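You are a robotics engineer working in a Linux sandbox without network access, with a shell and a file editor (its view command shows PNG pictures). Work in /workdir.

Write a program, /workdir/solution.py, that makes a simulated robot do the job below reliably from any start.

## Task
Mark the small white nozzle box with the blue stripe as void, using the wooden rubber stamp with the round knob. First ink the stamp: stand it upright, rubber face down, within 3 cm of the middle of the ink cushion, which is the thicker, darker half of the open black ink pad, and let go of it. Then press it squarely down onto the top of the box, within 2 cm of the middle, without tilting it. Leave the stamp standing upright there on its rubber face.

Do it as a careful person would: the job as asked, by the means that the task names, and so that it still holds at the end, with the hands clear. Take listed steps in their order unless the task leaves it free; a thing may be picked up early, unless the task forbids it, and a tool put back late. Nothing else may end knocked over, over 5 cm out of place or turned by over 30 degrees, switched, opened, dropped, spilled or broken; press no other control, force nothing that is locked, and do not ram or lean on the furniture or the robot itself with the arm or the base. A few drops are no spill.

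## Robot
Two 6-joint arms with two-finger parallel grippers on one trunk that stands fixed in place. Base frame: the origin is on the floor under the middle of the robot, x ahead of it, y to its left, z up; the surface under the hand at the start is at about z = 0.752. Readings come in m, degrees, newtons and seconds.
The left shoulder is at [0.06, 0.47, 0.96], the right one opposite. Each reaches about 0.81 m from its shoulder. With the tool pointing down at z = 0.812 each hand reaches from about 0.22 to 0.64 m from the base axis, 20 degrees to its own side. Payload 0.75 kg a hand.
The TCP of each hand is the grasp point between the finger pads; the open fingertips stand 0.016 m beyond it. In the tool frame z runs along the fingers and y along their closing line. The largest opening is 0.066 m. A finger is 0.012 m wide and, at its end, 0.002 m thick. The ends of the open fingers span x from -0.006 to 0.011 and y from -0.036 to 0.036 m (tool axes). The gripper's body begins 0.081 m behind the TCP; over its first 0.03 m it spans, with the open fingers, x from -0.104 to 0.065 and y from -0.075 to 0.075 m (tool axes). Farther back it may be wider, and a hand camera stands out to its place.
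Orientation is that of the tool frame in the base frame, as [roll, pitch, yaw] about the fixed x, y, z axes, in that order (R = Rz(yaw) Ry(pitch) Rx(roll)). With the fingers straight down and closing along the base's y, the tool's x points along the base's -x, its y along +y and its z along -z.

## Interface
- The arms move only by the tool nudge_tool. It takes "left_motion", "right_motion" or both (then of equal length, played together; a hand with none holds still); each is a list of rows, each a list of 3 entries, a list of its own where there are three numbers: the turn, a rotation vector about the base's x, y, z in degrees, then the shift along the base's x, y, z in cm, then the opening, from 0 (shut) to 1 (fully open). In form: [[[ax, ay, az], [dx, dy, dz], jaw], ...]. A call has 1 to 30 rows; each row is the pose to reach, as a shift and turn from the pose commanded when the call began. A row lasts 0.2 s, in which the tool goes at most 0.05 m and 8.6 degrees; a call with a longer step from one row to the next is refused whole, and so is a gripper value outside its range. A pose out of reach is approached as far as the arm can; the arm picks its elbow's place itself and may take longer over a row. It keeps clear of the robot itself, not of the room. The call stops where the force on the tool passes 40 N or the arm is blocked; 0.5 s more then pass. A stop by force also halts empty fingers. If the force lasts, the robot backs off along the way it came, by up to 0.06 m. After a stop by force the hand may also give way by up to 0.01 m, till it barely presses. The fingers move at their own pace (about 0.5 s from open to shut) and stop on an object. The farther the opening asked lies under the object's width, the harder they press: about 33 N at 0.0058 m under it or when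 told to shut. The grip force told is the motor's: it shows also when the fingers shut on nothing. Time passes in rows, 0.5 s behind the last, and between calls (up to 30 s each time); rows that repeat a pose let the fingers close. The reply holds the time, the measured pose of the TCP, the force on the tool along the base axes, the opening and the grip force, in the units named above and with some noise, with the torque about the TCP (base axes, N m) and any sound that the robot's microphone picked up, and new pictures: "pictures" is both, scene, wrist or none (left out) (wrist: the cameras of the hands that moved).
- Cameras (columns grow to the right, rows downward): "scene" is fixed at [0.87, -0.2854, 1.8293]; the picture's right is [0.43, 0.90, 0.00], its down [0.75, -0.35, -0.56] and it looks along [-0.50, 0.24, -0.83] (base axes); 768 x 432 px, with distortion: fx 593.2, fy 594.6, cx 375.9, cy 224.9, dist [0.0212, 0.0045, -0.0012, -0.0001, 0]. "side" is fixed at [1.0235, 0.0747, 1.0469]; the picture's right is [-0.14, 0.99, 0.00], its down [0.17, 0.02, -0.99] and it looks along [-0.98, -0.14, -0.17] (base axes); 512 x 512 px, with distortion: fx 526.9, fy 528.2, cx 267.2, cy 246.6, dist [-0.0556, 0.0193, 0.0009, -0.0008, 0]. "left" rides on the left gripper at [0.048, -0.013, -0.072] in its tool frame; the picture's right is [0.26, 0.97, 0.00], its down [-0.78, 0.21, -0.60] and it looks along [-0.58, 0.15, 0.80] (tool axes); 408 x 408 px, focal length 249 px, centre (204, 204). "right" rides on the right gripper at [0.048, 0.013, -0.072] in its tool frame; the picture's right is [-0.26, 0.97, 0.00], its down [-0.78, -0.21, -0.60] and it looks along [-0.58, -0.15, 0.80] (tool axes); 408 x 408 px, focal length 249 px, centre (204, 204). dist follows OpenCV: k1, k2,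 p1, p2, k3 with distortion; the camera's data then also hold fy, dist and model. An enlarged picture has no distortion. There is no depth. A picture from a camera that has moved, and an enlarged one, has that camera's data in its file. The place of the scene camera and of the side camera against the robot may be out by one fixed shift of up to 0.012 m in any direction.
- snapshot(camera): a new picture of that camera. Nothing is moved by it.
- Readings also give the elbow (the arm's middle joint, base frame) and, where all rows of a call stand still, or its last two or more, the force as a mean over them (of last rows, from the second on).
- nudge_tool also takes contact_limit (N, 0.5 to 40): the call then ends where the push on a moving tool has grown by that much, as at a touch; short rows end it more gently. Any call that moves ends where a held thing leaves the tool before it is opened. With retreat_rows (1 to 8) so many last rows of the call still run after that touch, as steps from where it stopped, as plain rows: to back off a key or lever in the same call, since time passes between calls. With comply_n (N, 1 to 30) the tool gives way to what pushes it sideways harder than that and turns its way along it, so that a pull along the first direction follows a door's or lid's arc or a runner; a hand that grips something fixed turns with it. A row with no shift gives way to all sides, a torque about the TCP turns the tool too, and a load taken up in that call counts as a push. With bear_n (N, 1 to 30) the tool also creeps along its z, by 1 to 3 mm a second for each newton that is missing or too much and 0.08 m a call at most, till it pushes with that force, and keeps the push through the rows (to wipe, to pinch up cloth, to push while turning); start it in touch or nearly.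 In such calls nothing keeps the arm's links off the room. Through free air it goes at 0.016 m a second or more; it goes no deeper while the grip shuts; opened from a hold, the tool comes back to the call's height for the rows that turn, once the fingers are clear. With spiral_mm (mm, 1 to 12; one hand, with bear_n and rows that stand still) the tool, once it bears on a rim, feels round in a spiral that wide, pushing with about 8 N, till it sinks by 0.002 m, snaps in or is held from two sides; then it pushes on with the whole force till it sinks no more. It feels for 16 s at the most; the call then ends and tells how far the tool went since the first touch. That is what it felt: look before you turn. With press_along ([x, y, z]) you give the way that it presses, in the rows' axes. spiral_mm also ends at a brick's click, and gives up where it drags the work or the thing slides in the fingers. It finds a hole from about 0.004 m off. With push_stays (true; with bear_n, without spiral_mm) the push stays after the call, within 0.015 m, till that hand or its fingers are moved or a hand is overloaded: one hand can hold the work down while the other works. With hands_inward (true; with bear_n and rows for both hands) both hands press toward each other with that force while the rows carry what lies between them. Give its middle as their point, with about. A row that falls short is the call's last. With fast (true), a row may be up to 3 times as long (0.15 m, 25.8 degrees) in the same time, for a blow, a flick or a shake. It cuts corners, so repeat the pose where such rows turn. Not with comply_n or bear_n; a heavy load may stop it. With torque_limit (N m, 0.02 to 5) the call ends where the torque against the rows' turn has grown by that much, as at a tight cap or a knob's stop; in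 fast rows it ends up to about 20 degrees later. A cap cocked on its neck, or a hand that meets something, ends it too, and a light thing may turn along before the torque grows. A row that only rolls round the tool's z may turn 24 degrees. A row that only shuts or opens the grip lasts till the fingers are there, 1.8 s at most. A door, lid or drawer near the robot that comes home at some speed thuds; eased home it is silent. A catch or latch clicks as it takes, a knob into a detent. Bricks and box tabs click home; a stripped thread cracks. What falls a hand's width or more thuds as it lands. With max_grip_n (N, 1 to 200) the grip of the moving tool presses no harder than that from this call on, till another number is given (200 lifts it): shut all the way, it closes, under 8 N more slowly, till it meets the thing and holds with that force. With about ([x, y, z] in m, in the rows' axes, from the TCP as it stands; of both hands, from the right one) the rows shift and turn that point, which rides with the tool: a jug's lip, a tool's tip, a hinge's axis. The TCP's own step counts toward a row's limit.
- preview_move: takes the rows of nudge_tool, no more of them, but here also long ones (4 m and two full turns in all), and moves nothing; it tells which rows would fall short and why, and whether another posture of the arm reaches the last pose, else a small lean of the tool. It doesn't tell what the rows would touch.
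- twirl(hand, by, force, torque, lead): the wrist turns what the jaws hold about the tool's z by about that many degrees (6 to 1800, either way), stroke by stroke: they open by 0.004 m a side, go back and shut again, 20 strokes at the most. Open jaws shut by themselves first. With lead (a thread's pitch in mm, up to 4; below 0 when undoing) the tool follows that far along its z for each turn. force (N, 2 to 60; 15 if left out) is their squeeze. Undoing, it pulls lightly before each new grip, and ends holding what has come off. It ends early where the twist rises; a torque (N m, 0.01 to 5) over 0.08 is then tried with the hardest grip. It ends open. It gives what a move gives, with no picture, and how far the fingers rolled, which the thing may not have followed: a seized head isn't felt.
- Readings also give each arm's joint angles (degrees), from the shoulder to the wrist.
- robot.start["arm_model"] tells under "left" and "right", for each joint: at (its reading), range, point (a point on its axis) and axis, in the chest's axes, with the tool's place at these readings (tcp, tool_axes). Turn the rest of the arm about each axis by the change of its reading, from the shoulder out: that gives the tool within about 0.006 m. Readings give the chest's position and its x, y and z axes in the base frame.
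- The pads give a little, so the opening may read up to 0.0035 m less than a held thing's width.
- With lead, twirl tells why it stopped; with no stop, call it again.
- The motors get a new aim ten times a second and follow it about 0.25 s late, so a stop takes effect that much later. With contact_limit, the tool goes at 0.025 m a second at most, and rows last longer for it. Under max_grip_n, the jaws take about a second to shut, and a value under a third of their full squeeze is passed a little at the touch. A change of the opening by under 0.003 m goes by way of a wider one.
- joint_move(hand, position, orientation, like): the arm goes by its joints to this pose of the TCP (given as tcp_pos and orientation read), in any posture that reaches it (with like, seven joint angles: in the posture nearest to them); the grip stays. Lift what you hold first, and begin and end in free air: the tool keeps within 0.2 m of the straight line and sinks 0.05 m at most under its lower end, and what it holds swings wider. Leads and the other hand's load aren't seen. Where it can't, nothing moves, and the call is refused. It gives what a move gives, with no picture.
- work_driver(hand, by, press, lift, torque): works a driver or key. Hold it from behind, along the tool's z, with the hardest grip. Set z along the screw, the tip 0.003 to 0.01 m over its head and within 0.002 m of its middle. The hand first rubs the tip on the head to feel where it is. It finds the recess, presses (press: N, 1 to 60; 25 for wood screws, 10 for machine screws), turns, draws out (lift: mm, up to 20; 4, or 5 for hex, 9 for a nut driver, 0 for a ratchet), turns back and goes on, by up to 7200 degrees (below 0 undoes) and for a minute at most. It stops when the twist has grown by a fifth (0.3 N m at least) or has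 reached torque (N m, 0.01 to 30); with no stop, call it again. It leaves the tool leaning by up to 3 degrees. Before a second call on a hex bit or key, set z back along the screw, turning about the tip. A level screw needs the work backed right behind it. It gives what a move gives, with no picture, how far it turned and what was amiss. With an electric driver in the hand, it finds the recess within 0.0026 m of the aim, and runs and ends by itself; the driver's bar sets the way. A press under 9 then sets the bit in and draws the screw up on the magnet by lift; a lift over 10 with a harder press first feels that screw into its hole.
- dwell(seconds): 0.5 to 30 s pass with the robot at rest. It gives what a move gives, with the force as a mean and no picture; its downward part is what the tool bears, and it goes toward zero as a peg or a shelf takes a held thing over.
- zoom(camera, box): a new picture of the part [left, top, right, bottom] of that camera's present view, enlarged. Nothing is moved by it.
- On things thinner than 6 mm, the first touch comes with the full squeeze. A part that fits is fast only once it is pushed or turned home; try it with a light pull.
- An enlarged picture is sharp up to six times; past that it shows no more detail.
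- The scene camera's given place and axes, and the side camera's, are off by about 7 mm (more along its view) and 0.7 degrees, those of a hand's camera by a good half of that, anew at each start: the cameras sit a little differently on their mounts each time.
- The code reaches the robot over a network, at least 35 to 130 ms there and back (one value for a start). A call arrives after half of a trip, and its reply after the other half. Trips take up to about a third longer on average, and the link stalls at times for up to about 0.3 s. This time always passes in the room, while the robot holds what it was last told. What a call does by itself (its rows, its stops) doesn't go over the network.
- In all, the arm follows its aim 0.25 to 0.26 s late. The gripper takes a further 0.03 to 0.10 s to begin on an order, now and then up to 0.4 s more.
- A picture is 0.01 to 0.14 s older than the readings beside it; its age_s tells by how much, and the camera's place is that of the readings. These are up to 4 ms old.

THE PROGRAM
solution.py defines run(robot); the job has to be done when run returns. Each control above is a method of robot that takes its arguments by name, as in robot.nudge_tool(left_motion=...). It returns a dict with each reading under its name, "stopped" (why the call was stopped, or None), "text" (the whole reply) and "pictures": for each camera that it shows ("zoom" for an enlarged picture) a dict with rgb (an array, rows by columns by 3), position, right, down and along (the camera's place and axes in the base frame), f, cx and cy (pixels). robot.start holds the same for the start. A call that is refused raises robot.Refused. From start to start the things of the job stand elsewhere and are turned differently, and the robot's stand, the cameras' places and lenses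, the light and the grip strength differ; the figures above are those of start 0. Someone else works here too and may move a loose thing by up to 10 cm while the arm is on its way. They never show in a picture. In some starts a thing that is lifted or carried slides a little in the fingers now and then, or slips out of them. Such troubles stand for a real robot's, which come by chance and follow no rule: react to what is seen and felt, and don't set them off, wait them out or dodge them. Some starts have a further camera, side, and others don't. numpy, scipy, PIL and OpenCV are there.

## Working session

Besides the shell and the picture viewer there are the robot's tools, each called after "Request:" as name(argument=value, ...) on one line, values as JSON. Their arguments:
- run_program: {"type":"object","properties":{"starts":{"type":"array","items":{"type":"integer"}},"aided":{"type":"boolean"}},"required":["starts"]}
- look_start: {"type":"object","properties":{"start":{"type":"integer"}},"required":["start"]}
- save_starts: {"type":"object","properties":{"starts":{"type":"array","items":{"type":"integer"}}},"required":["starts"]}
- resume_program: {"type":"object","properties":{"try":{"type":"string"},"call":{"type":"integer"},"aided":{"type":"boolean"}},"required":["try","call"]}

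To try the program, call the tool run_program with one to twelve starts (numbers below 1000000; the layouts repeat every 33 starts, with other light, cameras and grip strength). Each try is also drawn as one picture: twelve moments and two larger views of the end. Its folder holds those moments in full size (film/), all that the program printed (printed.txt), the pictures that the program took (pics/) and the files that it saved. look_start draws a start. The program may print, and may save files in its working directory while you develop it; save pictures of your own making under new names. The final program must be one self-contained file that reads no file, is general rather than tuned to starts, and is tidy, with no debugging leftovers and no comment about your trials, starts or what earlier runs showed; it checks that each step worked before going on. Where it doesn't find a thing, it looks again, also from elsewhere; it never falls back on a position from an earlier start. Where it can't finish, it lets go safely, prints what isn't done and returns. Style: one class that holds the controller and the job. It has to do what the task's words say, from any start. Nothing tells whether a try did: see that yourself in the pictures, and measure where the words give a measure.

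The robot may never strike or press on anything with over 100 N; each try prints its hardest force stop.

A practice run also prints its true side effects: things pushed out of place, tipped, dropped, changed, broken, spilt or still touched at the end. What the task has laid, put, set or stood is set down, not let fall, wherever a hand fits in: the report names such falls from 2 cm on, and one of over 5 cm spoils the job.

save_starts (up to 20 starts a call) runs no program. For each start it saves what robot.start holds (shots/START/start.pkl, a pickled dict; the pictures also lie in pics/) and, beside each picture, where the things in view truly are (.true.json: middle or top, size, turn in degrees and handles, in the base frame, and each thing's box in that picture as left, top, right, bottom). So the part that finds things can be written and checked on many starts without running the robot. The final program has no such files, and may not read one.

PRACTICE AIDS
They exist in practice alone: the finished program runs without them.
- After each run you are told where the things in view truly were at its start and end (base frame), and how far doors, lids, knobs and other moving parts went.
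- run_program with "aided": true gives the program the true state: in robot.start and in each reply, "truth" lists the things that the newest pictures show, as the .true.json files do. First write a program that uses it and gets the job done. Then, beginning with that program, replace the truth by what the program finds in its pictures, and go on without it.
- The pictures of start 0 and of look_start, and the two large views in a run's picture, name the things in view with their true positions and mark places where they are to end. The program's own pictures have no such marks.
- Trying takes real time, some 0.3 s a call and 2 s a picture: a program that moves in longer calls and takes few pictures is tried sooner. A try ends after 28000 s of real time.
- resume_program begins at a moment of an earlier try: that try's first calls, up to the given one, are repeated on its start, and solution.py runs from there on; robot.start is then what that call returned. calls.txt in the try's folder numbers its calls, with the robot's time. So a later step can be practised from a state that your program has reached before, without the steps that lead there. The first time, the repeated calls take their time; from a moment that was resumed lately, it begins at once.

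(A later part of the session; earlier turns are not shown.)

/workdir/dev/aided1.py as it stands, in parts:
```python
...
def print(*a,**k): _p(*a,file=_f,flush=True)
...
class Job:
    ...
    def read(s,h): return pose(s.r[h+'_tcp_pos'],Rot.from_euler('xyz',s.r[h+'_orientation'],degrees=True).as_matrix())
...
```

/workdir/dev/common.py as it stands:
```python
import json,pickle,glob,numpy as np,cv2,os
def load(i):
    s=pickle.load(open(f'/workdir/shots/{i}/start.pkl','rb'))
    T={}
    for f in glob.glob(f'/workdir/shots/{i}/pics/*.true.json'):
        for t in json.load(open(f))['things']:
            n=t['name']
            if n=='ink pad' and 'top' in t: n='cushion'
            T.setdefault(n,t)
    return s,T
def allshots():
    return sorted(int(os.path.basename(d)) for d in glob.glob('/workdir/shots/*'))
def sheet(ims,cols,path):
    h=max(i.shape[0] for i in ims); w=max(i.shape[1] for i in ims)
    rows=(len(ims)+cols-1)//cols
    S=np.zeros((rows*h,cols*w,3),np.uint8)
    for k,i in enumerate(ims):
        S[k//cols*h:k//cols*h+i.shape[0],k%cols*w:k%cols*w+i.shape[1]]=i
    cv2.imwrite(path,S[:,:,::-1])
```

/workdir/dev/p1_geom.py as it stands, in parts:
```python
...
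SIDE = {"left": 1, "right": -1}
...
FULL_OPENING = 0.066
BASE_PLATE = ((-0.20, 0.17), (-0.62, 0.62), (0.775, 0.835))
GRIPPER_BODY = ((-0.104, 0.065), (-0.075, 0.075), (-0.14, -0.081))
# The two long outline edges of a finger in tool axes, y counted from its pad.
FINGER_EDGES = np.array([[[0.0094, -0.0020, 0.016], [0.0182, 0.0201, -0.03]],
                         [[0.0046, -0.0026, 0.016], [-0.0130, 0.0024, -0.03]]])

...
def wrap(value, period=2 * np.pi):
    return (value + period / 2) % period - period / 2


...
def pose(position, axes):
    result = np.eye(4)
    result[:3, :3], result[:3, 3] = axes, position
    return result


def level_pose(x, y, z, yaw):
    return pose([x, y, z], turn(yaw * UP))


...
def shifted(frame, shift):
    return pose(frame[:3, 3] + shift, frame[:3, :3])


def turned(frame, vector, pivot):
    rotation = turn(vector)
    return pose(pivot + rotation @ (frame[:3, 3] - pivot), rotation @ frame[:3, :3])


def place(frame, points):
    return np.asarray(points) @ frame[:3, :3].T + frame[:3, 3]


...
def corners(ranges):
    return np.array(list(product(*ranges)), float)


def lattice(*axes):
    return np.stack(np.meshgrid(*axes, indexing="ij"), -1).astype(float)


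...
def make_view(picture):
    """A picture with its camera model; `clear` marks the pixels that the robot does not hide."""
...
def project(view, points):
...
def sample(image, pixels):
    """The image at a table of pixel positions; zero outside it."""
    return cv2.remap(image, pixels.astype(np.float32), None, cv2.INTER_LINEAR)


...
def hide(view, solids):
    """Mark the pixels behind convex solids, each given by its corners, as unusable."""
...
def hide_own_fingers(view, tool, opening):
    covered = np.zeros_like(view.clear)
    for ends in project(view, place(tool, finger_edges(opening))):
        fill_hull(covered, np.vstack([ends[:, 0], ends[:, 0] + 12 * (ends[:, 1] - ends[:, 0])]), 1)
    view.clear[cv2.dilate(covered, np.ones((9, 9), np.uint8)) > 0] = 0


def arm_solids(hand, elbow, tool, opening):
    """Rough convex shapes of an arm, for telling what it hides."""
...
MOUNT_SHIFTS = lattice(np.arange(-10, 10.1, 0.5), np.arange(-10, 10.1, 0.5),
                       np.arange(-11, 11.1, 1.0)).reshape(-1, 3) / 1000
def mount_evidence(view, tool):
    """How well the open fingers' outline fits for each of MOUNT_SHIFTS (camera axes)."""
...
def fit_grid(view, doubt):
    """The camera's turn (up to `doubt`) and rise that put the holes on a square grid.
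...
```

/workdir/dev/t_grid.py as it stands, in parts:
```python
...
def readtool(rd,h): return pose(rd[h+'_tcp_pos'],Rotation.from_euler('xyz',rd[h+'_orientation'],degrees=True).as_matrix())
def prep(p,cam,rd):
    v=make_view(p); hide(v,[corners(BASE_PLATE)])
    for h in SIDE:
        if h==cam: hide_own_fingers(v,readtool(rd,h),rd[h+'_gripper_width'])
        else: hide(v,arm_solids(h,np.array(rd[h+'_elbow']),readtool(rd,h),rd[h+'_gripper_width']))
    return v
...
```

```bash
cd /workdir/dev; cat > ff3.py <<'E'
from t_grid import *
import p1_geom as G
from scipy.ndimage import map_coordinates
D=[];ph=[]
for i in allshots():
    s,T=load(i)
    for c in SIDE:
        v=prep(s['pictures'][c],c,s); tool=readtool(s,c)
        e=mount_evidence(v,tool); pr=e-0.04*np.sum((MOUNT_SHIFTS/0.0035)**2,1); k=pr.argmax()
        g=cv2.GaussianBlur(np.log(v.rgb.mean(2,dtype=np.float32)+10),(0,0),0.9)
        v.frame=np.linalg.inv(tool)@v.frame
        D.append([v,g,v.frame[:3,:3]@MOUNT_SHIFTS[k],e[k],c])
print('evid',np.percentile([d[3] for d in D],[0,5,20,50,100]).round(2))
def sc(d,m,t):
    v,g=d[:2]; tot=0
    E=np.array([[[m[0],m[1],16],[m[2],m[3],-30]],[[m[4],m[5],16],[m[6],m[7],-30]]])/1000
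    for side in (1,-1):
        F=(E+[0,0.033,0])*[1,side,1]; mid=project(v,F-t).mean((0,1))
        for a,b in F:
            px=project(v,a+np.linspace(0.15,0.95,16)[:,None]*(b-a)-t); e=px[-1]-px[0]; n=np.array([e[1],-e[0]])/np.linalg.norm(e); n*=1.3*np.sign(n@(px.mean(0)-mid))
            f=lambda u:map_coordinates(g,u.T[::-1],order=1,mode='nearest')
            tot+=np.abs(np.tanh(2*(f(px+n)-f(px-n)))).mean()
    return tot
m=np.array([9.4,-2,18.2,20.1,4.6,-2.6,-13,2.4])
for it in range(3):
    for d in D: d[2]=minimize(lambda t:-sc(d,m,t/1000),d[2]*1000,method='Nelder-Mead',options=dict(initial_simplex=d[2]*1000+np.r_[np.zeros((1,3)),np.eye(3)]*0.4,xatol=0.1,fatol=0.01)).x/1000
    m=minimize(lambda m:-sum(sc(d,m,d[2]) for d in D[::2][:30]+D[1::2][30:]),m,method='Nelder-Mead',options=dict(initial_simplex=m+np.r_[np.zeros((1,8)),np.eye(8)]*0.3,maxfev=150)).x
    T=np.array([d[2] for d in D])*1000; print(m.round(1),T[::2].mean(0).round(1),T[1::2].mean(0).round(1),T.std(0).round(1),np.mean([sc(d,m,d[2]) for d in D]))
E
time python3 ff3.py
```

```text
evid [2.78 3.08 3.41 3.65 3.98]
[  9.3  -1.8  18.3  19.8   3.6  -2.1 -12.5   2.2] [ 0.7  1.1 -0.7] [ 0.2 -1.  -1.8] [2.7 2.7 3.3] 2.8384027
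[  9.2  -1.6  18.3  19.7   3.5  -2.1 -12.4   2.2] [ 0.6  1.2 -0.6] [ 0.2 -1.  -1.9] [2.7 2.7 3.4] 2.8536103
[  9.2  -1.5  18.4  19.7   3.5  -2.1 -12.4   2.2] [ 0.6  1.1 -0.6] [ 0.2 -1.  -1.9] [2.7 2.7 3.4] 2.855273
real	1m15.379s
user	1m13.586s
sys	0m4.529s
```

```bash
cd /workdir/dev; python3 - <<'E'
s=open('p1_geom.py').read()
s=s.replace("[[0.0094, -0.0020, 0.016], [0.0182, 0.0201, -0.03]]","[[0.0090, -0.0010, 0.016], [0.0182, 0.0203, -0.03]]").replace("[[0.0046, -0.0026, 0.016], [-0.0130, 0.0024, -0.03]]","[[0.0027, -0.0020, 0.016], [-0.0132, 0.0023, -0.03]]")
s=s.replace("BASE_PLATE = ((-0.20, 0.17), (-0.62, 0.62), (0.775, 0.835))","BASE_PLATE = ((-0.20, 0.18), (-0.62, 0.62), (0.775, 0.835))")
open('p1_geom.py','w').write(s)
E
cat > mkdata.py <<'E'
from common import *
from p1_geom import *
import sys
from multiprocessing import Pool
PH=np.array([0.025,0.020])
def readtool(rd,h): return pose(rd[h+'_tcp_pos'],Rotation.from_euler('xyz',rd[h+'_orientation'],degrees=True).as_matrix())
def truth(r):
    return {('cushion' if 'top' in t and t['name']=='ink pad' else t['name']):t for t in r.get('truth',[])}
def one(p,cam,rd,mount,T,name,tag):
    v=make_view(p); v.cam=cam; v.name=name; v.tag=tag; v.T=T; v.tool=None; v.open=None
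    if cam in SIDE:
        v.frame=shifted(v.frame,v.frame[:3,:3]@mount); v.tool=readtool(rd,cam); v.open=rd[cam+'_gripper_width']
        hide_own_fingers(v,v.tool,v.open)
    if v.frame[0,3]<0.18: hide(v,[corners(BASE_PLATE)])
    for h in SIDE:
        if h!=cam: hide(v,arm_solids(h,np.array(rd[h+'_elbow']),readtool(rd,h),rd[h+'_gripper_width']))
    g=fit_grid(v,np.radians(9 if cam in SIDE else 2.5)); v.grid=g; v.read=v.tool
    if g:
        F=shifted(turned(v.frame,g.turn,v.frame[:3,3]),np.r_[wrap(PH-g.hole,0.05),g.rise])
        if v.tool is not None: v.tool=F@np.linalg.inv(v.frame)@v.tool
        v.frame=F
    return v
def mount(items,h):
    e=-0.04*np.sum((MOUNT_SHIFTS/0.0035)**2,1)
    for p,rd in items[:4]: e=e+mount_evidence(make_view(p),readtool(rd,h))
    return MOUNT_SHIFTS[e.argmax()]
def shot(i):
    s,T=load(i)
    return [one(p,c,s,mount([(p,s)],c) if c in SIDE else None,T,f's{i}','start') for c,p in s['pictures'].items()]
def run(d):
    L=pickle.load(open(d+'/log.pkl','rb')); out=[]; T={}
    M={h:mount([(r['pictures'][h],rd) for t,r,rd in L if h in r.get('pictures',{}) and rd[h+'_gripper_width']>0.064],h) for h in SIDE}
    for k,(t,r,rd) in enumerate(L):
        T={**T,**truth(r)}
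        if k:
            for c,p in r.get('pictures',{}).items(): out.append(one(p,c,rd,M.get(c),T,d.split('_start')[1]+f'.{k}',t))
    return out
if __name__=='__main__':
    cv2.setNumThreads(1)
    with Pool(2) as P:
        A=sum(P.map(shot,allshots()),[]); pickle.dump(A,open('A.pkl','wb'))
        for c in ('left','right','scene','side'):
            H=np.array([wrap(v.grid.hole-PH,0.05) for v in A if v.cam==c and v.grid])*1000; print(c,len(H),H.mean(0).round(1),H.std(0).round(1),np.abs(H).max(0).round())
        print('none',[(v.name,v.cam) for v in A if not v.grid]); del A
        B=sum(P.map(run,sorted(glob.glob('../runs/00[34]_*'))),[]); pickle.dump(B,open('B.pkl','wb'))
        print(len(B),'none',[(v.name,v.cam[:2],v.tag.split()[0]) for v in B if not v.grid])
E
time python3 mkdata.py
```

```text
left 51 [-0.8  0. ] [4.7 4. ] [8. 8.]
right 55 [-1.7 -3.1] [2.3 3.1] [ 6. 10.]
scene 60 [-1.1 -0.5] [6.1 5.1] [22. 12.]
side 59 [-1.1 -0.2] [3.9 4.4] [10. 11.]
none [('s6', 'left'), ('s7', 'left'), ('s10', 'right'), ('s10', 'left'), ('s13', 'right'), ('s39', 'left'), ('s40', 'left'), ('s43', 'right'), ('s43', 'left'), ('s44', 'side'), ('s72', 'left'), ('s73', 'left'), ('s76', 'right'), ('s76', 'left'), ('s79', 'right')]
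400 none [('18.9', 'ri', 'shut'), ('18.13', 'ri', 'hover'), ('12.12', 'le', 'aside'), ('12.39', 'ri', 'approach0'), ('12.40', 'ri', 'shut'), ('12.59', 'ri', 'open'), ('13.9', 'le', 'shut'), ('13.39', 'ri', 'shut'), ('2.18', 'ri', 'low'), ('3.8', 'ri', 'approach0'), ('3.9', 'ri', 'shut'), ('3.12', 'ri', 'aside'), ('3.25', 'ri', 'pressed'), ('4.6', 'ri', 'approach0.035'), ('4.8', 'ri', 'approach0'), ('4.41', 'ri', 'aside'), ('5.11', 'le', 'lift'), ('5.14', 'le', 'hover'), ('5.18', 'le', 'low'), ('5.24', 'le', 'pressed'), ('5.26', 'le', 'open'), ('6.2', 'ri', 'view'), ('6.12', 'ri', 'aside'), ('6.14', 'ri', 'hover'), ('6.18', 'ri', 'low'), ('6.25', 'ri', 'pressed'), ('6.27', 'ri', 'open'), ('6.29', 'ri', 'after'), ('7.9', 'le', 'shut'), ('7.18', 'le', 'low'), ('7.22', 'le', 'pressed'), ('7.36', 'ri', 'approach0'), ('7.40', 'ri', 'aside')]
real	3m10.825s
user	5m26.246s
sys	0m25.594s
```

```bash
cd /workdir/dev; cat > tm.py <<'E'
from common import *
from p1_geom import *
def tpose(v,n):
    t=v.T.get(n)
    if t is None: return None
    c=t.get('top') or t['centre']; z={'cushion':0.766,'nozzle box':0.802}.get(n) or t['centre'][2]-0.039
    return level_pose(c[0],c[1],z,np.radians(t['yaw']))
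if __name__=='__main__':
    A=pickle.load(open('A.pkl','rb'))
    ims=[]; ex=[]
    for n,xr,yr in (('cushion',0.08,(-0.065,0.135)),('nozzle box',0.06,(-0.06,0.06))):
        for cams in (('left','right'),('scene',)):
            P=lattice(np.arange(-xr,xr,0.0005),np.arange(*yr,0.0005),[0])[:,:,0]; acc=0;w=0
            for v in A:
                F=tpose(v,n)
                if v.cam not in cams or not v.grid or F is None: continue
                px=project(v,place(F,P)); m=sample(v.clear,px)>0
                if m.mean()<0.9: continue
                im=np.log(sample(v.rgb,px)+5.); ref=np.percentile(im[m],80,axis=0); acc=acc+(im-ref)*m[...,None]; w=w+m[...,None]
                if n=='cushion' and len(ex)<12 and int(v.name[1:])%5==len(ex)%5: ex.append(cv2.resize(sample(v.rgb,px),(250,200)))
            M=acc/np.maximum(w,1); print(n,cams,w.max())
            ims.append(np.clip(np.exp(M)*200,0,255).astype(np.uint8))
            if cams[0]=='left':
                if n=='cushion':
                    print(M[130:190,:,1].mean(0)[::4].round(1).tolist()); print(M[:160,110:150,1].mean(1)[::4].round(1).tolist()); print(M[:160,250:300,1].mean(1)[::4].round(1).tolist())
                else:
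                    for c in range(3): print(M[80:160,40:200,c].mean(0)[::4].round(1).tolist())
    sheet(ims,4,'s1.png'); a=cv2.imread('s1.png'); sheet(ex,6,'s1.png'); b=cv2.imread('s1.png'); sheet([a[...,::-1],b[...,::-1]],1,'s1.png')
E
python3 tm.py
```

```text
cushion ('left', 'right') 3
[0.2, 0.2, 0.2, 0.2, 0.2, 0.2, 0.2, 0.2, 0.2, 0.2, 0.2, 0.1, -0.0, -0.1, 0.0, -0.9, -1.4, -0.7, -0.6, -0.6, -0.6, -0.6, -0.6, -0.6, -0.6, -0.6, -0.6, -0.6, -0.6, -0.6, -0.6, -0.6, -0.6, -0.6, -0.6, -0.6, -0.6, -0.6, -0.6, -0.6, -0.6, -0.6, -0.6, -0.6, -0.6, -0.6, -0.6, -1.0, -1.6, -0.6, -0.5, -0.7, -0.9, -0.8, -0.7, -0.6, -0.6, -0.6, -0.6, -0.6, -0.5, -0.5, -0.5, -0.5, -0.5, -0.4, -0.4, -0.3, -0.3, -0.3, -0.3, -0.4, -0.4, -0.4, -0.4, -0.4, -0.4, -0.4, -0.4, -0.4, -0.4, -0.4, -0.4, -0.2, -0.1, -0.3, -0.4, -0.3, -0.3, -0.3, -0.3, -0.3, -0.3, -0.3, -0.3, -0.2, -0.2, -0.2, -0.2, -0.2]
[0.1, 0.1, 0.1, 0.1, 0.1, 0.1, 0.1, 0.1, 0.0, -0.0, -0.0, -0.0, -0.3, -1.3, -1.8, -0.8, -0.5, -0.6, -0.6, -0.6, -0.6, -0.6, -0.6, -0.6, -0.6, -0.6, -0.6, -0.6, -0.6, -0.6, -0.6, -0.6, -0.6, -0.6, -0.6, -0.6, -0.6, -0.6, -0.6, -0.6]
[-0.0, -0.0, -0.0, 0.0, 0.0, 0.0, 0.0, 0.1, 0.1, 0.1, 0.1, -0.0, -0.1, -0.2, -0.1, -0.8, -1.5, -1.1, -0.8, -0.6, -0.5, -0.5, -0.4, -0.4, -0.4, -0.4, -0.4, -0.3, -0.3, -0.3, -0.3, -0.3, -0.3, -0.3, -0.3, -0.4, -0.4, -0.4, -0.4, -0.3]
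cushion ('scene',) 53
nozzle box ('left', 'right') 36
[-0.7, -0.7, -0.7, -0.7, -0.6, -0.4, -0.0, 0.1, 0.1, -0.0, -0.0, -0.0, -0.0, -0.0, 0.0, 0.1, 0.1, 0.1, -0.1, -0.3, -0.2, -0.1, -0.1, -0.2, -0.2, -0.2, 0.1, -0.0, -0.5, -0.8, -0.8, -0.8, -0.8, -0.9, -1.0, -0.8, -0.6, -0.6, -0.6, -0.6]
[-0.6, -0.7, -0.7, -0.6, -0.6, -0.3, -0.0, 0.1, 0.0, -0.1, -0.2, -0.1, -0.2, -0.1, -0.0, 0.0, 0.1, 0.1, -0.1, -0.3, -0.2, -0.1, -0.1, -0.1, -0.2, -0.2, 0.1, 0.0, -0.3, -0.6, -0.6, -0.5, -0.6, -0.7, -0.8, -0.7, -0.6, -0.6, -0.6, -0.6]
[-0.7, -0.7, -0.7, -0.6, -0.6, -0.3, -0.0, 0.1, 0.0, -0.1, -0.2, -0.2, -0.2, -0.2, -0.1, 0.0, 0.1, 0.1, -0.1, -0.3, -0.2, -0.1, -0.1, -0.2, -0.2, -0.2, 0.1, 0.0, -0.2, -0.4, -0.3, -0.3, -0.3, -0.4, -0.5, -0.5, -0.5, -0.6, -0.6, -0.6]
nozzle box ('scene',) 53
```

View /workdir/dev/s1.png

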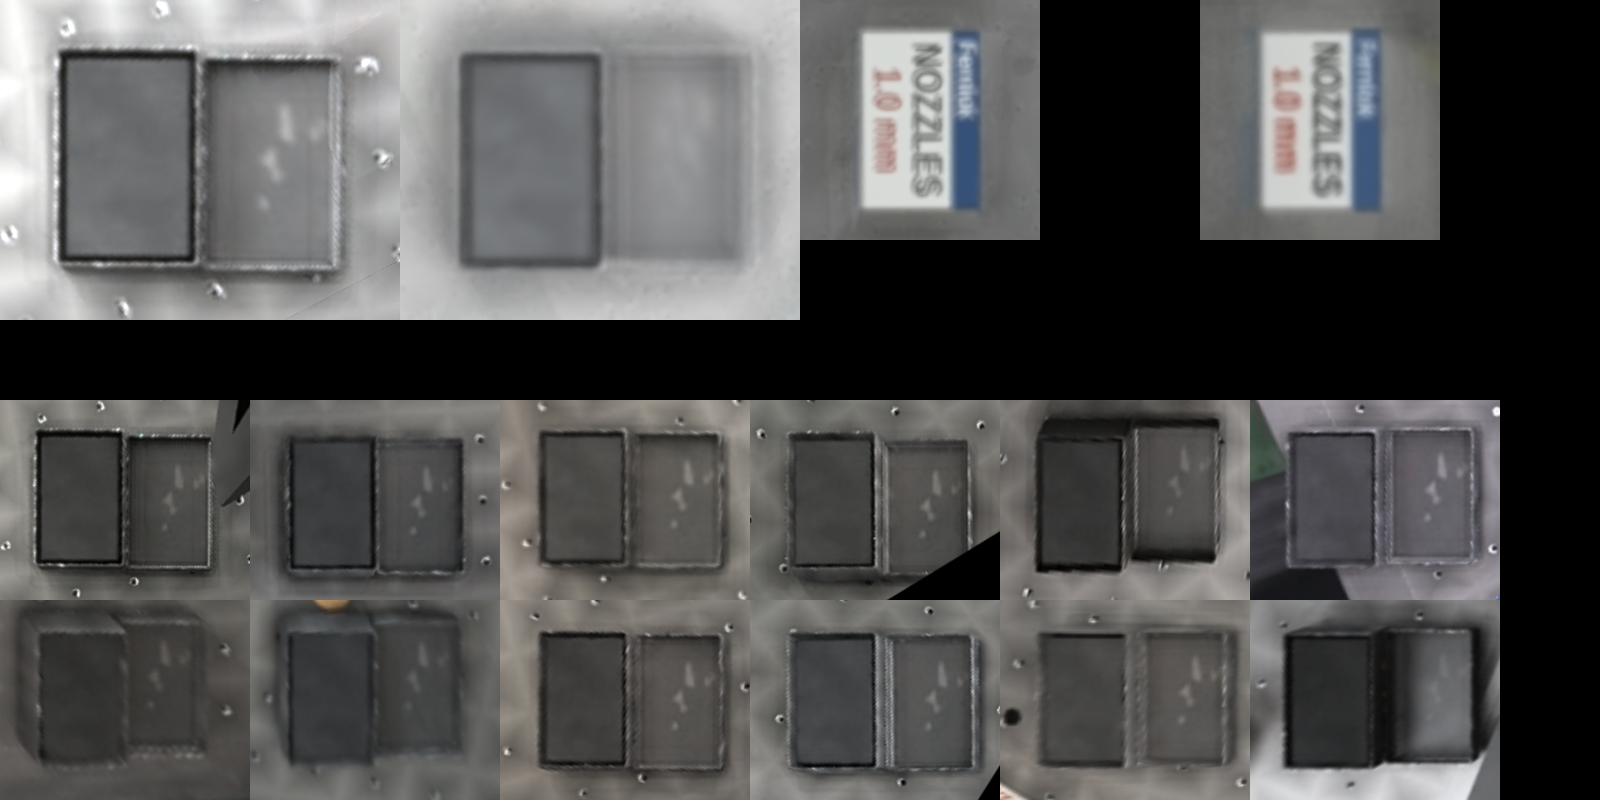

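```bash
cd /workdir; ls -la . dev runs | head -120
```

```text
.:
total 40
drwxr-xr-x  7 agent agent 4096 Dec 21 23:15 .
drwxr-xr-x 22 root  root  4096 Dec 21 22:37 ..
drwxr-xr-x  2 agent agent 4096 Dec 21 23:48 dev
drwxr-xr-x  2 agent agent 4096 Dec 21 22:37 pics
drwxr-xr-x 15 agent agent 4096 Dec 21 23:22 runs
drwxr-xr-x 62 agent agent 4096 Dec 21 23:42 shots
-rw-r--r--  1 agent agent 6595 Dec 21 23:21 solution.py
drwxr-xr-x  3 agent agent 4096 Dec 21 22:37 start0

dev:
total 531424
drwxr-xr-x 2 agent agent      4096 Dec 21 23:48 .
drwxr-xr-x 7 agent agent      4096 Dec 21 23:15 ..
-rw-r--r-- 1 agent agent 222742365 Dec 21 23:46 A.pkl
-rw-r--r-- 1 agent agent 317860601 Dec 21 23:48 B.pkl
-rw-r--r-- 1 agent agent      6595 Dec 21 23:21 aided1.py
-rw-r--r-- 1 agent agent       769 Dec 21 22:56 common.py
-rw-r--r-- 1 agent agent      3091 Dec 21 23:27 ff.py
-rw-r--r-- 1 agent agent      2081 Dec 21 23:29 ff2.py
-rw-r--r-- 1 agent agent      1719 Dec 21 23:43 ff3.py
-rw-r--r-- 1 agent agent      5705 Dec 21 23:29 fobs.pkl
-rw-r--r-- 1 agent agent      3274 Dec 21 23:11 g0.py
-rw-r--r-- 1 agent agent      2489 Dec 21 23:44 mkdata.py
-rw-r--r-- 1 agent agent     11631 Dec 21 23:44 p1_geom.py
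-rw-r--r-- 1 agent agent   1084716 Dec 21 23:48 s1.png
-rw-r--r-- 1 agent agent   2405536 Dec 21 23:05 s2.png
-rw-r--r-- 1 agent agent       680 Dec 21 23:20 show.py
-rw-r--r-- 1 agent agent      1456 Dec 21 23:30 t_grid.py
-rw-r--r-- 1 agent agent      1711 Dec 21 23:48 tm.py
-rw-r--r-- 1 agent agent      1092 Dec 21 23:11 v0.py

runs:
total 60
drwxr-xr-x 15 agent agent 4096 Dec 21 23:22 .
drwxr-xr-x  7 agent agent 4096 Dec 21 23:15 ..
drwxr-xr-x  4 agent agent 4096 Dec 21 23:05 002_start0
drwxr-xr-x  4 agent agent 4096 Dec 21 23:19 003_start1
drwxr-xr-x  4 agent agent 4096 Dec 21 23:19 003_start18
drwxr-xr-x  4 agent agent 4096 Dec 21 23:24 004_start11
drwxr-xr-x  4 agent agent 4096 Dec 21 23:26 004_start12
drwxr-xr-x  4 agent agent 4096 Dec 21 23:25 004_start13
drwxr-xr-x  4 agent agent 4096 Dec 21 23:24 004_start2
drwxr-xr-x  4 agent agent 4096 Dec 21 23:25 004_start3
drwxr-xr-x  4 agent agent 4096 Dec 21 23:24 004_start4
drwxr-xr-x  4 agent agent 4096 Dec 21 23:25 004_start5
drwxr-xr-x  4 agent agent 4096 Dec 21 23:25 004_start6
drwxr-xr-x  4 agent agent 4096 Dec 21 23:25 004_start7
drwxr-xr-x  4 agent agent 4096 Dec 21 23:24 004_start9
```

```bash
cd /workdir/dev; cat p1_geom.py
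```

```text
"""Ink a rubber stamp on its pad and leave it pressed onto the nozzle box.

The table's hole grid tells how each camera truly lies, so that all pictures,
and the hands that carry two of the cameras, share one frame. Things are found
by matching models of their shape and colours. Poses are 4x4 matrices in that
frame; lengths are in metres and angles in radians.
"""
from itertools import product
from types import SimpleNamespace

import cv2
import numpy as np
from scipy.optimize import least_squares, minimize
from scipy.spatial.transform import Rotation

TABLE_Z = 0.752
HOLE_PITCH = 0.05
WORK_AREA = np.array([[0.17, -0.58], [0.74, 0.46]])
UP = np.array([0.0, 0.0, 1.0])

SIDE = {"left": 1, "right": -1}
SHOULDER = {hand: np.array([0.06, 0.47 * side, 0.96]) for hand, side in SIDE.items()}
UPPER_ARM, FOREARM, HAND_LENGTH = 0.306, 0.300, 0.200
FULL_OPENING = 0.066
BASE_PLATE = ((-0.20, 0.18), (-0.62, 0.62), (0.775, 0.835))
GRIPPER_BODY = ((-0.104, 0.065), (-0.075, 0.075), (-0.14, -0.081))
# The two long outline edges of a finger in tool axes, y counted from its pad.
FINGER_EDGES = np.array([[[0.0090, -0.0010, 0.016], [0.0182, 0.0203, -0.03]],
                         [[0.0027, -0.0020, 0.016], [-0.0132, 0.0023, -0.03]]])


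# ---------------------------------------------------------------- geometry

def wrap(value, period=2 * np.pi):
    return (value + period / 2) % period - period / 2


def turn(vector):
    return Rotation.from_rotvec(vector).as_matrix()


def turn_vector(matrix):
    return Rotation.from_matrix(matrix).as_rotvec()


def pose(position, axes):
    result = np.eye(4)
    result[:3, :3], result[:3, 3] = axes, position
    return result


def level_pose(x, y, z, yaw):
    return pose([x, y, z], turn(yaw * UP))


def tool_pose(position, heading, lean):
    """A hand whose camera faces `heading`, its fingers leaning that way from straight down."""
    return pose(position, turn(heading * UP) @ turn([0, np.pi - lean, 0]))


def shifted(frame, shift):
    return pose(frame[:3, 3] + shift, frame[:3, :3])


def turned(frame, vector, pivot):
    rotation = turn(vector)
    return pose(pivot + rotation @ (frame[:3, 3] - pivot), rotation @ frame[:3, :3])


def place(frame, points):
    return np.asarray(points) @ frame[:3, :3].T + frame[:3, 3]


def yaw_of(frame):
    return np.arctan2(-frame[0, 1], frame[1, 1])


def tilt_of(frame):
    return np.arccos(np.clip(frame[2, 2], -1, 1))


def apart(a, b):
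    """Level distance between two poses."""
    return np.linalg.norm(a[:2, 3] - b[:2, 3])


def corners(ranges):
    return np.array(list(product(*ranges)), float)


def lattice(*axes):
    return np.stack(np.meshgrid(*axes, indexing="ij"), -1).astype(float)


# ---------------------------------------------------------------- pictures

def make_view(picture):
    """A picture with its camera model; `clear` marks the pixels that the robot does not hide."""
    rgb = np.ascontiguousarray(picture["rgb"])
    axes = np.array([picture["right"], picture["down"], picture["along"]], float).T
    return SimpleNamespace(
        rgb=rgb, clear=np.ones(rgb.shape[:2], np.uint8),
        frame=pose(picture["position"], Rotation.from_matrix(axes).as_matrix()),
        focal=np.array([picture["f"], picture.get("fy", picture["f"])]),
        centre=np.array([picture["cx"], picture["cy"]]) - 0.5,
        dist=picture.get("dist", np.zeros(5)))


def depth_of(view, points):
    return (points - view.frame[:3, 3]) @ view.frame[:3, 2]


def project(view, points):
    local = (points - view.frame[:3, 3]) @ view.frame[:3, :3]
    flat = local[..., :2] / np.maximum(local[..., 2:], 1e-3)
    if np.any(view.dist):
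        k1, k2, p1, p2, k3 = view.dist
        x, y = np.moveaxis(np.clip(flat, -1, 1), -1, 0)
        r2 = x * x + y * y
        radial = r2 * (k1 + r2 * (k2 + r2 * k3))
        flat = flat + np.stack([x * radial + 2 * p1 * x * y + p2 * (r2 + 2 * x * x),
                                y * radial + 2 * p2 * x * y + p1 * (r2 + 2 * y * y)], -1)
    return np.clip(flat * view.focal + view.centre, -2e4, 2e4)


def point_at(view, pixel, z):
    """Where the ray of a pixel meets the level z; None if it never does."""
    ray = view.frame[:3, :3] @ np.append((pixel - view.centre) / view.focal, 1)
    reach = (z - view.frame[2, 3]) / ray[2]
    return view.frame[:3, 3] + reach * ray if reach > 0 else None


def sample(image, pixels):
    """The image at a table of pixel positions; zero outside it."""
    return cv2.remap(image, pixels.astype(np.float32), None, cv2.INTER_LINEAR)


def fill_hull(mask, pixels, value):
    hull = cv2.convexHull(np.round(pixels * 16).astype(np.int32))
    cv2.fillConvexPoly(mask, hull, value, shift=4)


def hide(view, solids):
    """Mark the pixels behind convex solids, each given by its corners, as unusable."""
    for solid in solids:
        depth = depth_of(view, solid)
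        front, back = depth > 0.02, depth <= 0.02
        if front.any():
            share = (depth[front, None] - 0.02) / (depth[front, None] - depth[back])
            cut = solid[front, None] + share[..., None] * (solid[back] - solid[front, None])
            fill_hull(view.clear, project(view, np.vstack([solid[front], cut.reshape(-1, 3)])), 0)


def finger_edges(opening):
    """Outline edges of both fingers in tool axes: [finger, edge, end, xyz]."""
    return np.array([(FINGER_EDGES + [0, opening / 2, 0]) * [1, side, 1] for side in (1, -1)])


def hide_own_fingers(view, tool, opening):
    covered = np.zeros_like(view.clear)
    for ends in project(view, place(tool, finger_edges(opening))):
        fill_hull(covered, np.vstack([ends[:, 0], ends[:, 0] + 12 * (ends[:, 1] - ends[:, 0])]), 1)
    view.clear[cv2.dilate(covered, np.ones((9, 9), np.uint8)) > 0] = 0


def arm_solids(hand, elbow, tool, opening):
    """Rough convex shapes of an arm, for telling what it hides."""
    shoulder, wrist = SHOULDER[hand], place(tool, [0, 0, -HAND_LENGTH])
    ball = np.vstack([np.eye(3), -np.eye(3), 0.58 * corners([(-1, 1)] * 3)])
    links = ((shoulder - 0.13 * UP, 0.11, shoulder, 0.06), (shoulder, 0.05, elbow, 0.06),
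             (elbow, 0.05, wrist, 0.04), (wrist, 0.045, place(tool, [0, 0, -0.12]), 0.05))
    solids = [np.vstack([a + ball * ra, b + ball * rb]) for a, ra, b, rb in links]
    solids.append(place(tool, corners(GRIPPER_BODY)))
    for side in (1, -1):
        tip = corners(((-0.008, 0.013), (-0.003, 0.005), (0.018,)))
        root = corners(((-0.033, 0.033), (-0.003, 0.035), (-0.081,)))
        solids.append(place(tool, (np.vstack([tip, root]) + [0, opening / 2, 0]) * [1, side, 1]))
    return solids


MOUNT_SHIFTS = lattice(np.arange(-10, 10.1, 0.5), np.arange(-10, 10.1, 0.5),
                       np.arange(-11, 11.1, 1.0)).reshape(-1, 3) / 1000


def mount_evidence(view, tool):
    """How well the open fingers' outline fits for each of MOUNT_SHIFTS (camera axes)."""
    edges = place(tool, finger_edges(FULL_OPENING))
    grey = cv2.GaussianBlur(np.log(view.rgb.mean(2, dtype=np.float32) + 10), (0, 0), 1.3)
    shifts = MOUNT_SHIFTS @ view.frame[:3, :3].T
    evidence = np.zeros(len(shifts))
    for finger in edges:
        middle = project(view, finger).mean((0, 1))
        for tip, root in finger:
            start, end = project(view, np.array([tip, root]))
            normal = np.array([end[1] - start[1], start[0] - end[0]]) / np.linalg.norm(end - start)
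            normal *= 2 * np.sign(normal @ ((start + end) / 2 - middle))
            points = tip + np.linspace(0.2, 0.9, 10)[:, None] * (root - tip)
            pixels = project(view, points - shifts[:, None]).reshape(41, -1, 2)
            step = np.tanh(8 * (sample(grey, pixels + normal) - sample(grey, pixels - normal)))
            evidence += np.maximum(step, -0.5 * step).reshape(-1, 10).mean(1)
    return evidence


# ---------------------------------------------------------------- hole grid

def table_holes(view):
    """Small, lone spots on grey ground, placed on the table's level, the clearest first."""
    eye = view.frame[:3, 3]
    height = eye[2] - TABLE_Z
    if height > 0.5 or np.any(view.dist):
        middle, half = WORK_AREA.mean(0) + [0.1, 0], 0.5
    else:
        middle, half = eye[:2] + 1.2 * height * view.frame[:2, 2], min(0.1 + 2 * height, 0.5)
    span = np.arange(-half, half, 0.001)
    points = lattice(middle[0] + span, middle[1] + span, [TABLE_Z])[:, :, 0]
    pixels = project(view, points)
    colour = sample(view.rgb, pixels)
    grey = cv2.cvtColor(colour, cv2.COLOR_RGB2GRAY)
    ground = cv2.medianBlur(grey, 21).astype(np.float32)
    contrast = np.abs(grey - ground) / (ground + 30)
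    inner = cv2.GaussianBlur(contrast, (0, 0), 2.5)
    radius = np.linalg.norm(lattice(np.arange(-13, 14), np.arange(-13, 14)), axis=-1)
    ring = ((radius > 8.5) & (radius < 13)).astype(np.float32)
    quality = inner / (cv2.filter2D(contrast, -1, ring / ring.sum()) + 0.01)
    usable = cv2.erode(sample(view.clear, pixels), np.ones((15, 15), np.uint8), borderValue=0)
    peaks = (inner == cv2.dilate(inner, np.ones((21, 21), np.uint8))) & (quality > 2.2) & (usable > 0)
    holes = []
    for i, j in sorted(zip(*np.nonzero(peaks)), key=lambda at: -quality[at]):
        window = np.s_[i - 6:i + 7, j - 6:j + 7]
        tint = colour[window].mean((0, 1)) + 10
        if np.linalg.norm(points[i, j] - eye) < 4 * height and tint.max() < 1.3 * tint.min():
            weight = np.minimum(contrast[window] / inner[i, j], 1) ** 2
            holes.append(np.tensordot(weight, points[window], 2) / weight.sum())
    return np.array(holes[:150]).reshape(-1, 3)


def fit_grid(view, doubt):
    """The camera's turn (up to `doubt`) and rise that put the holes on a square grid.

    Returns them with the place of one hole, or None where the picture shows no grid.
    """
    eye = view.frame[:3, 3]
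    rays = table_holes(view) - eye
    if len(rays) < 8:
        return None
    height = eye[2] - TABLE_Z
    rays /= np.linalg.norm(rays, axis=1, keepdims=True)
    weight = rays[:, 2] ** 2 * np.exp(-np.arange(len(rays)) / 60)
    steps = np.linspace(-doubt, doubt, 13)
    turns = lattice(steps, steps, steps).reshape(-1, 3)
    bent = np.einsum("kij,nj->kni", turn(turns), rays)
    slopes = (bent[..., :2] / -bent[..., 2:]).astype(np.float32)

    def misses(x):
        bent = rays @ turn(x[:3]).T
        spots = bent[:, :2] / -bent[:, 2:] * (height + x[3])
        return wrap(spots - x[4:], HOLE_PITCH) * -rays[:, 2:] / (0.0005 + 0.002 * height)

    def residuals(x):
        return np.concatenate([misses(x).ravel(), 2 * x[:3] / doubt, [x[3] / 0.008]])

    guesses = []
    for rise in np.arange(-0.02, 0.021, 0.005):
        phase = np.float32(2 * np.pi * (height + rise) / HOLE_PITCH) * slopes
        order = (weight @ np.cos(phase) + 1j * (weight @ np.sin(phase))) / weight.sum()
        merit = np.abs(order).sum(1) - 0.02 * np.linalg.norm(turns, axis=1) / doubt - 2 * abs(rise)
        k = merit.argmax()
        guesses.append((merit[k], np.r_[turns[k], rise, np.angle(order[k]) * HOLE_PITCH / (2 * np.pi)]))
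    best, best_count = None, max(7, 0.35 * len(rays))
    for _, x in sorted(guesses, key=lambda guess: -guess[0])[:3]:
        for scale in (3, 1):
            x = least_squares(residuals, x, loss="cauchy", f_scale=scale, x_scale=0.01, max_nfev=30).x
        count = np.sum(np.linalg.norm(misses(x), axis=1) < 1.5)
        if count > best_count and np.abs(x[:3]).max() < 1.3 * doubt and abs(x[3]) < 0.035:
            best, best_count = x, count
    if best is None:
        return None
    return SimpleNamespace(turn=best[:3], rise=best[3], hole=eye[:2] + best[4:], count=best_count)
```

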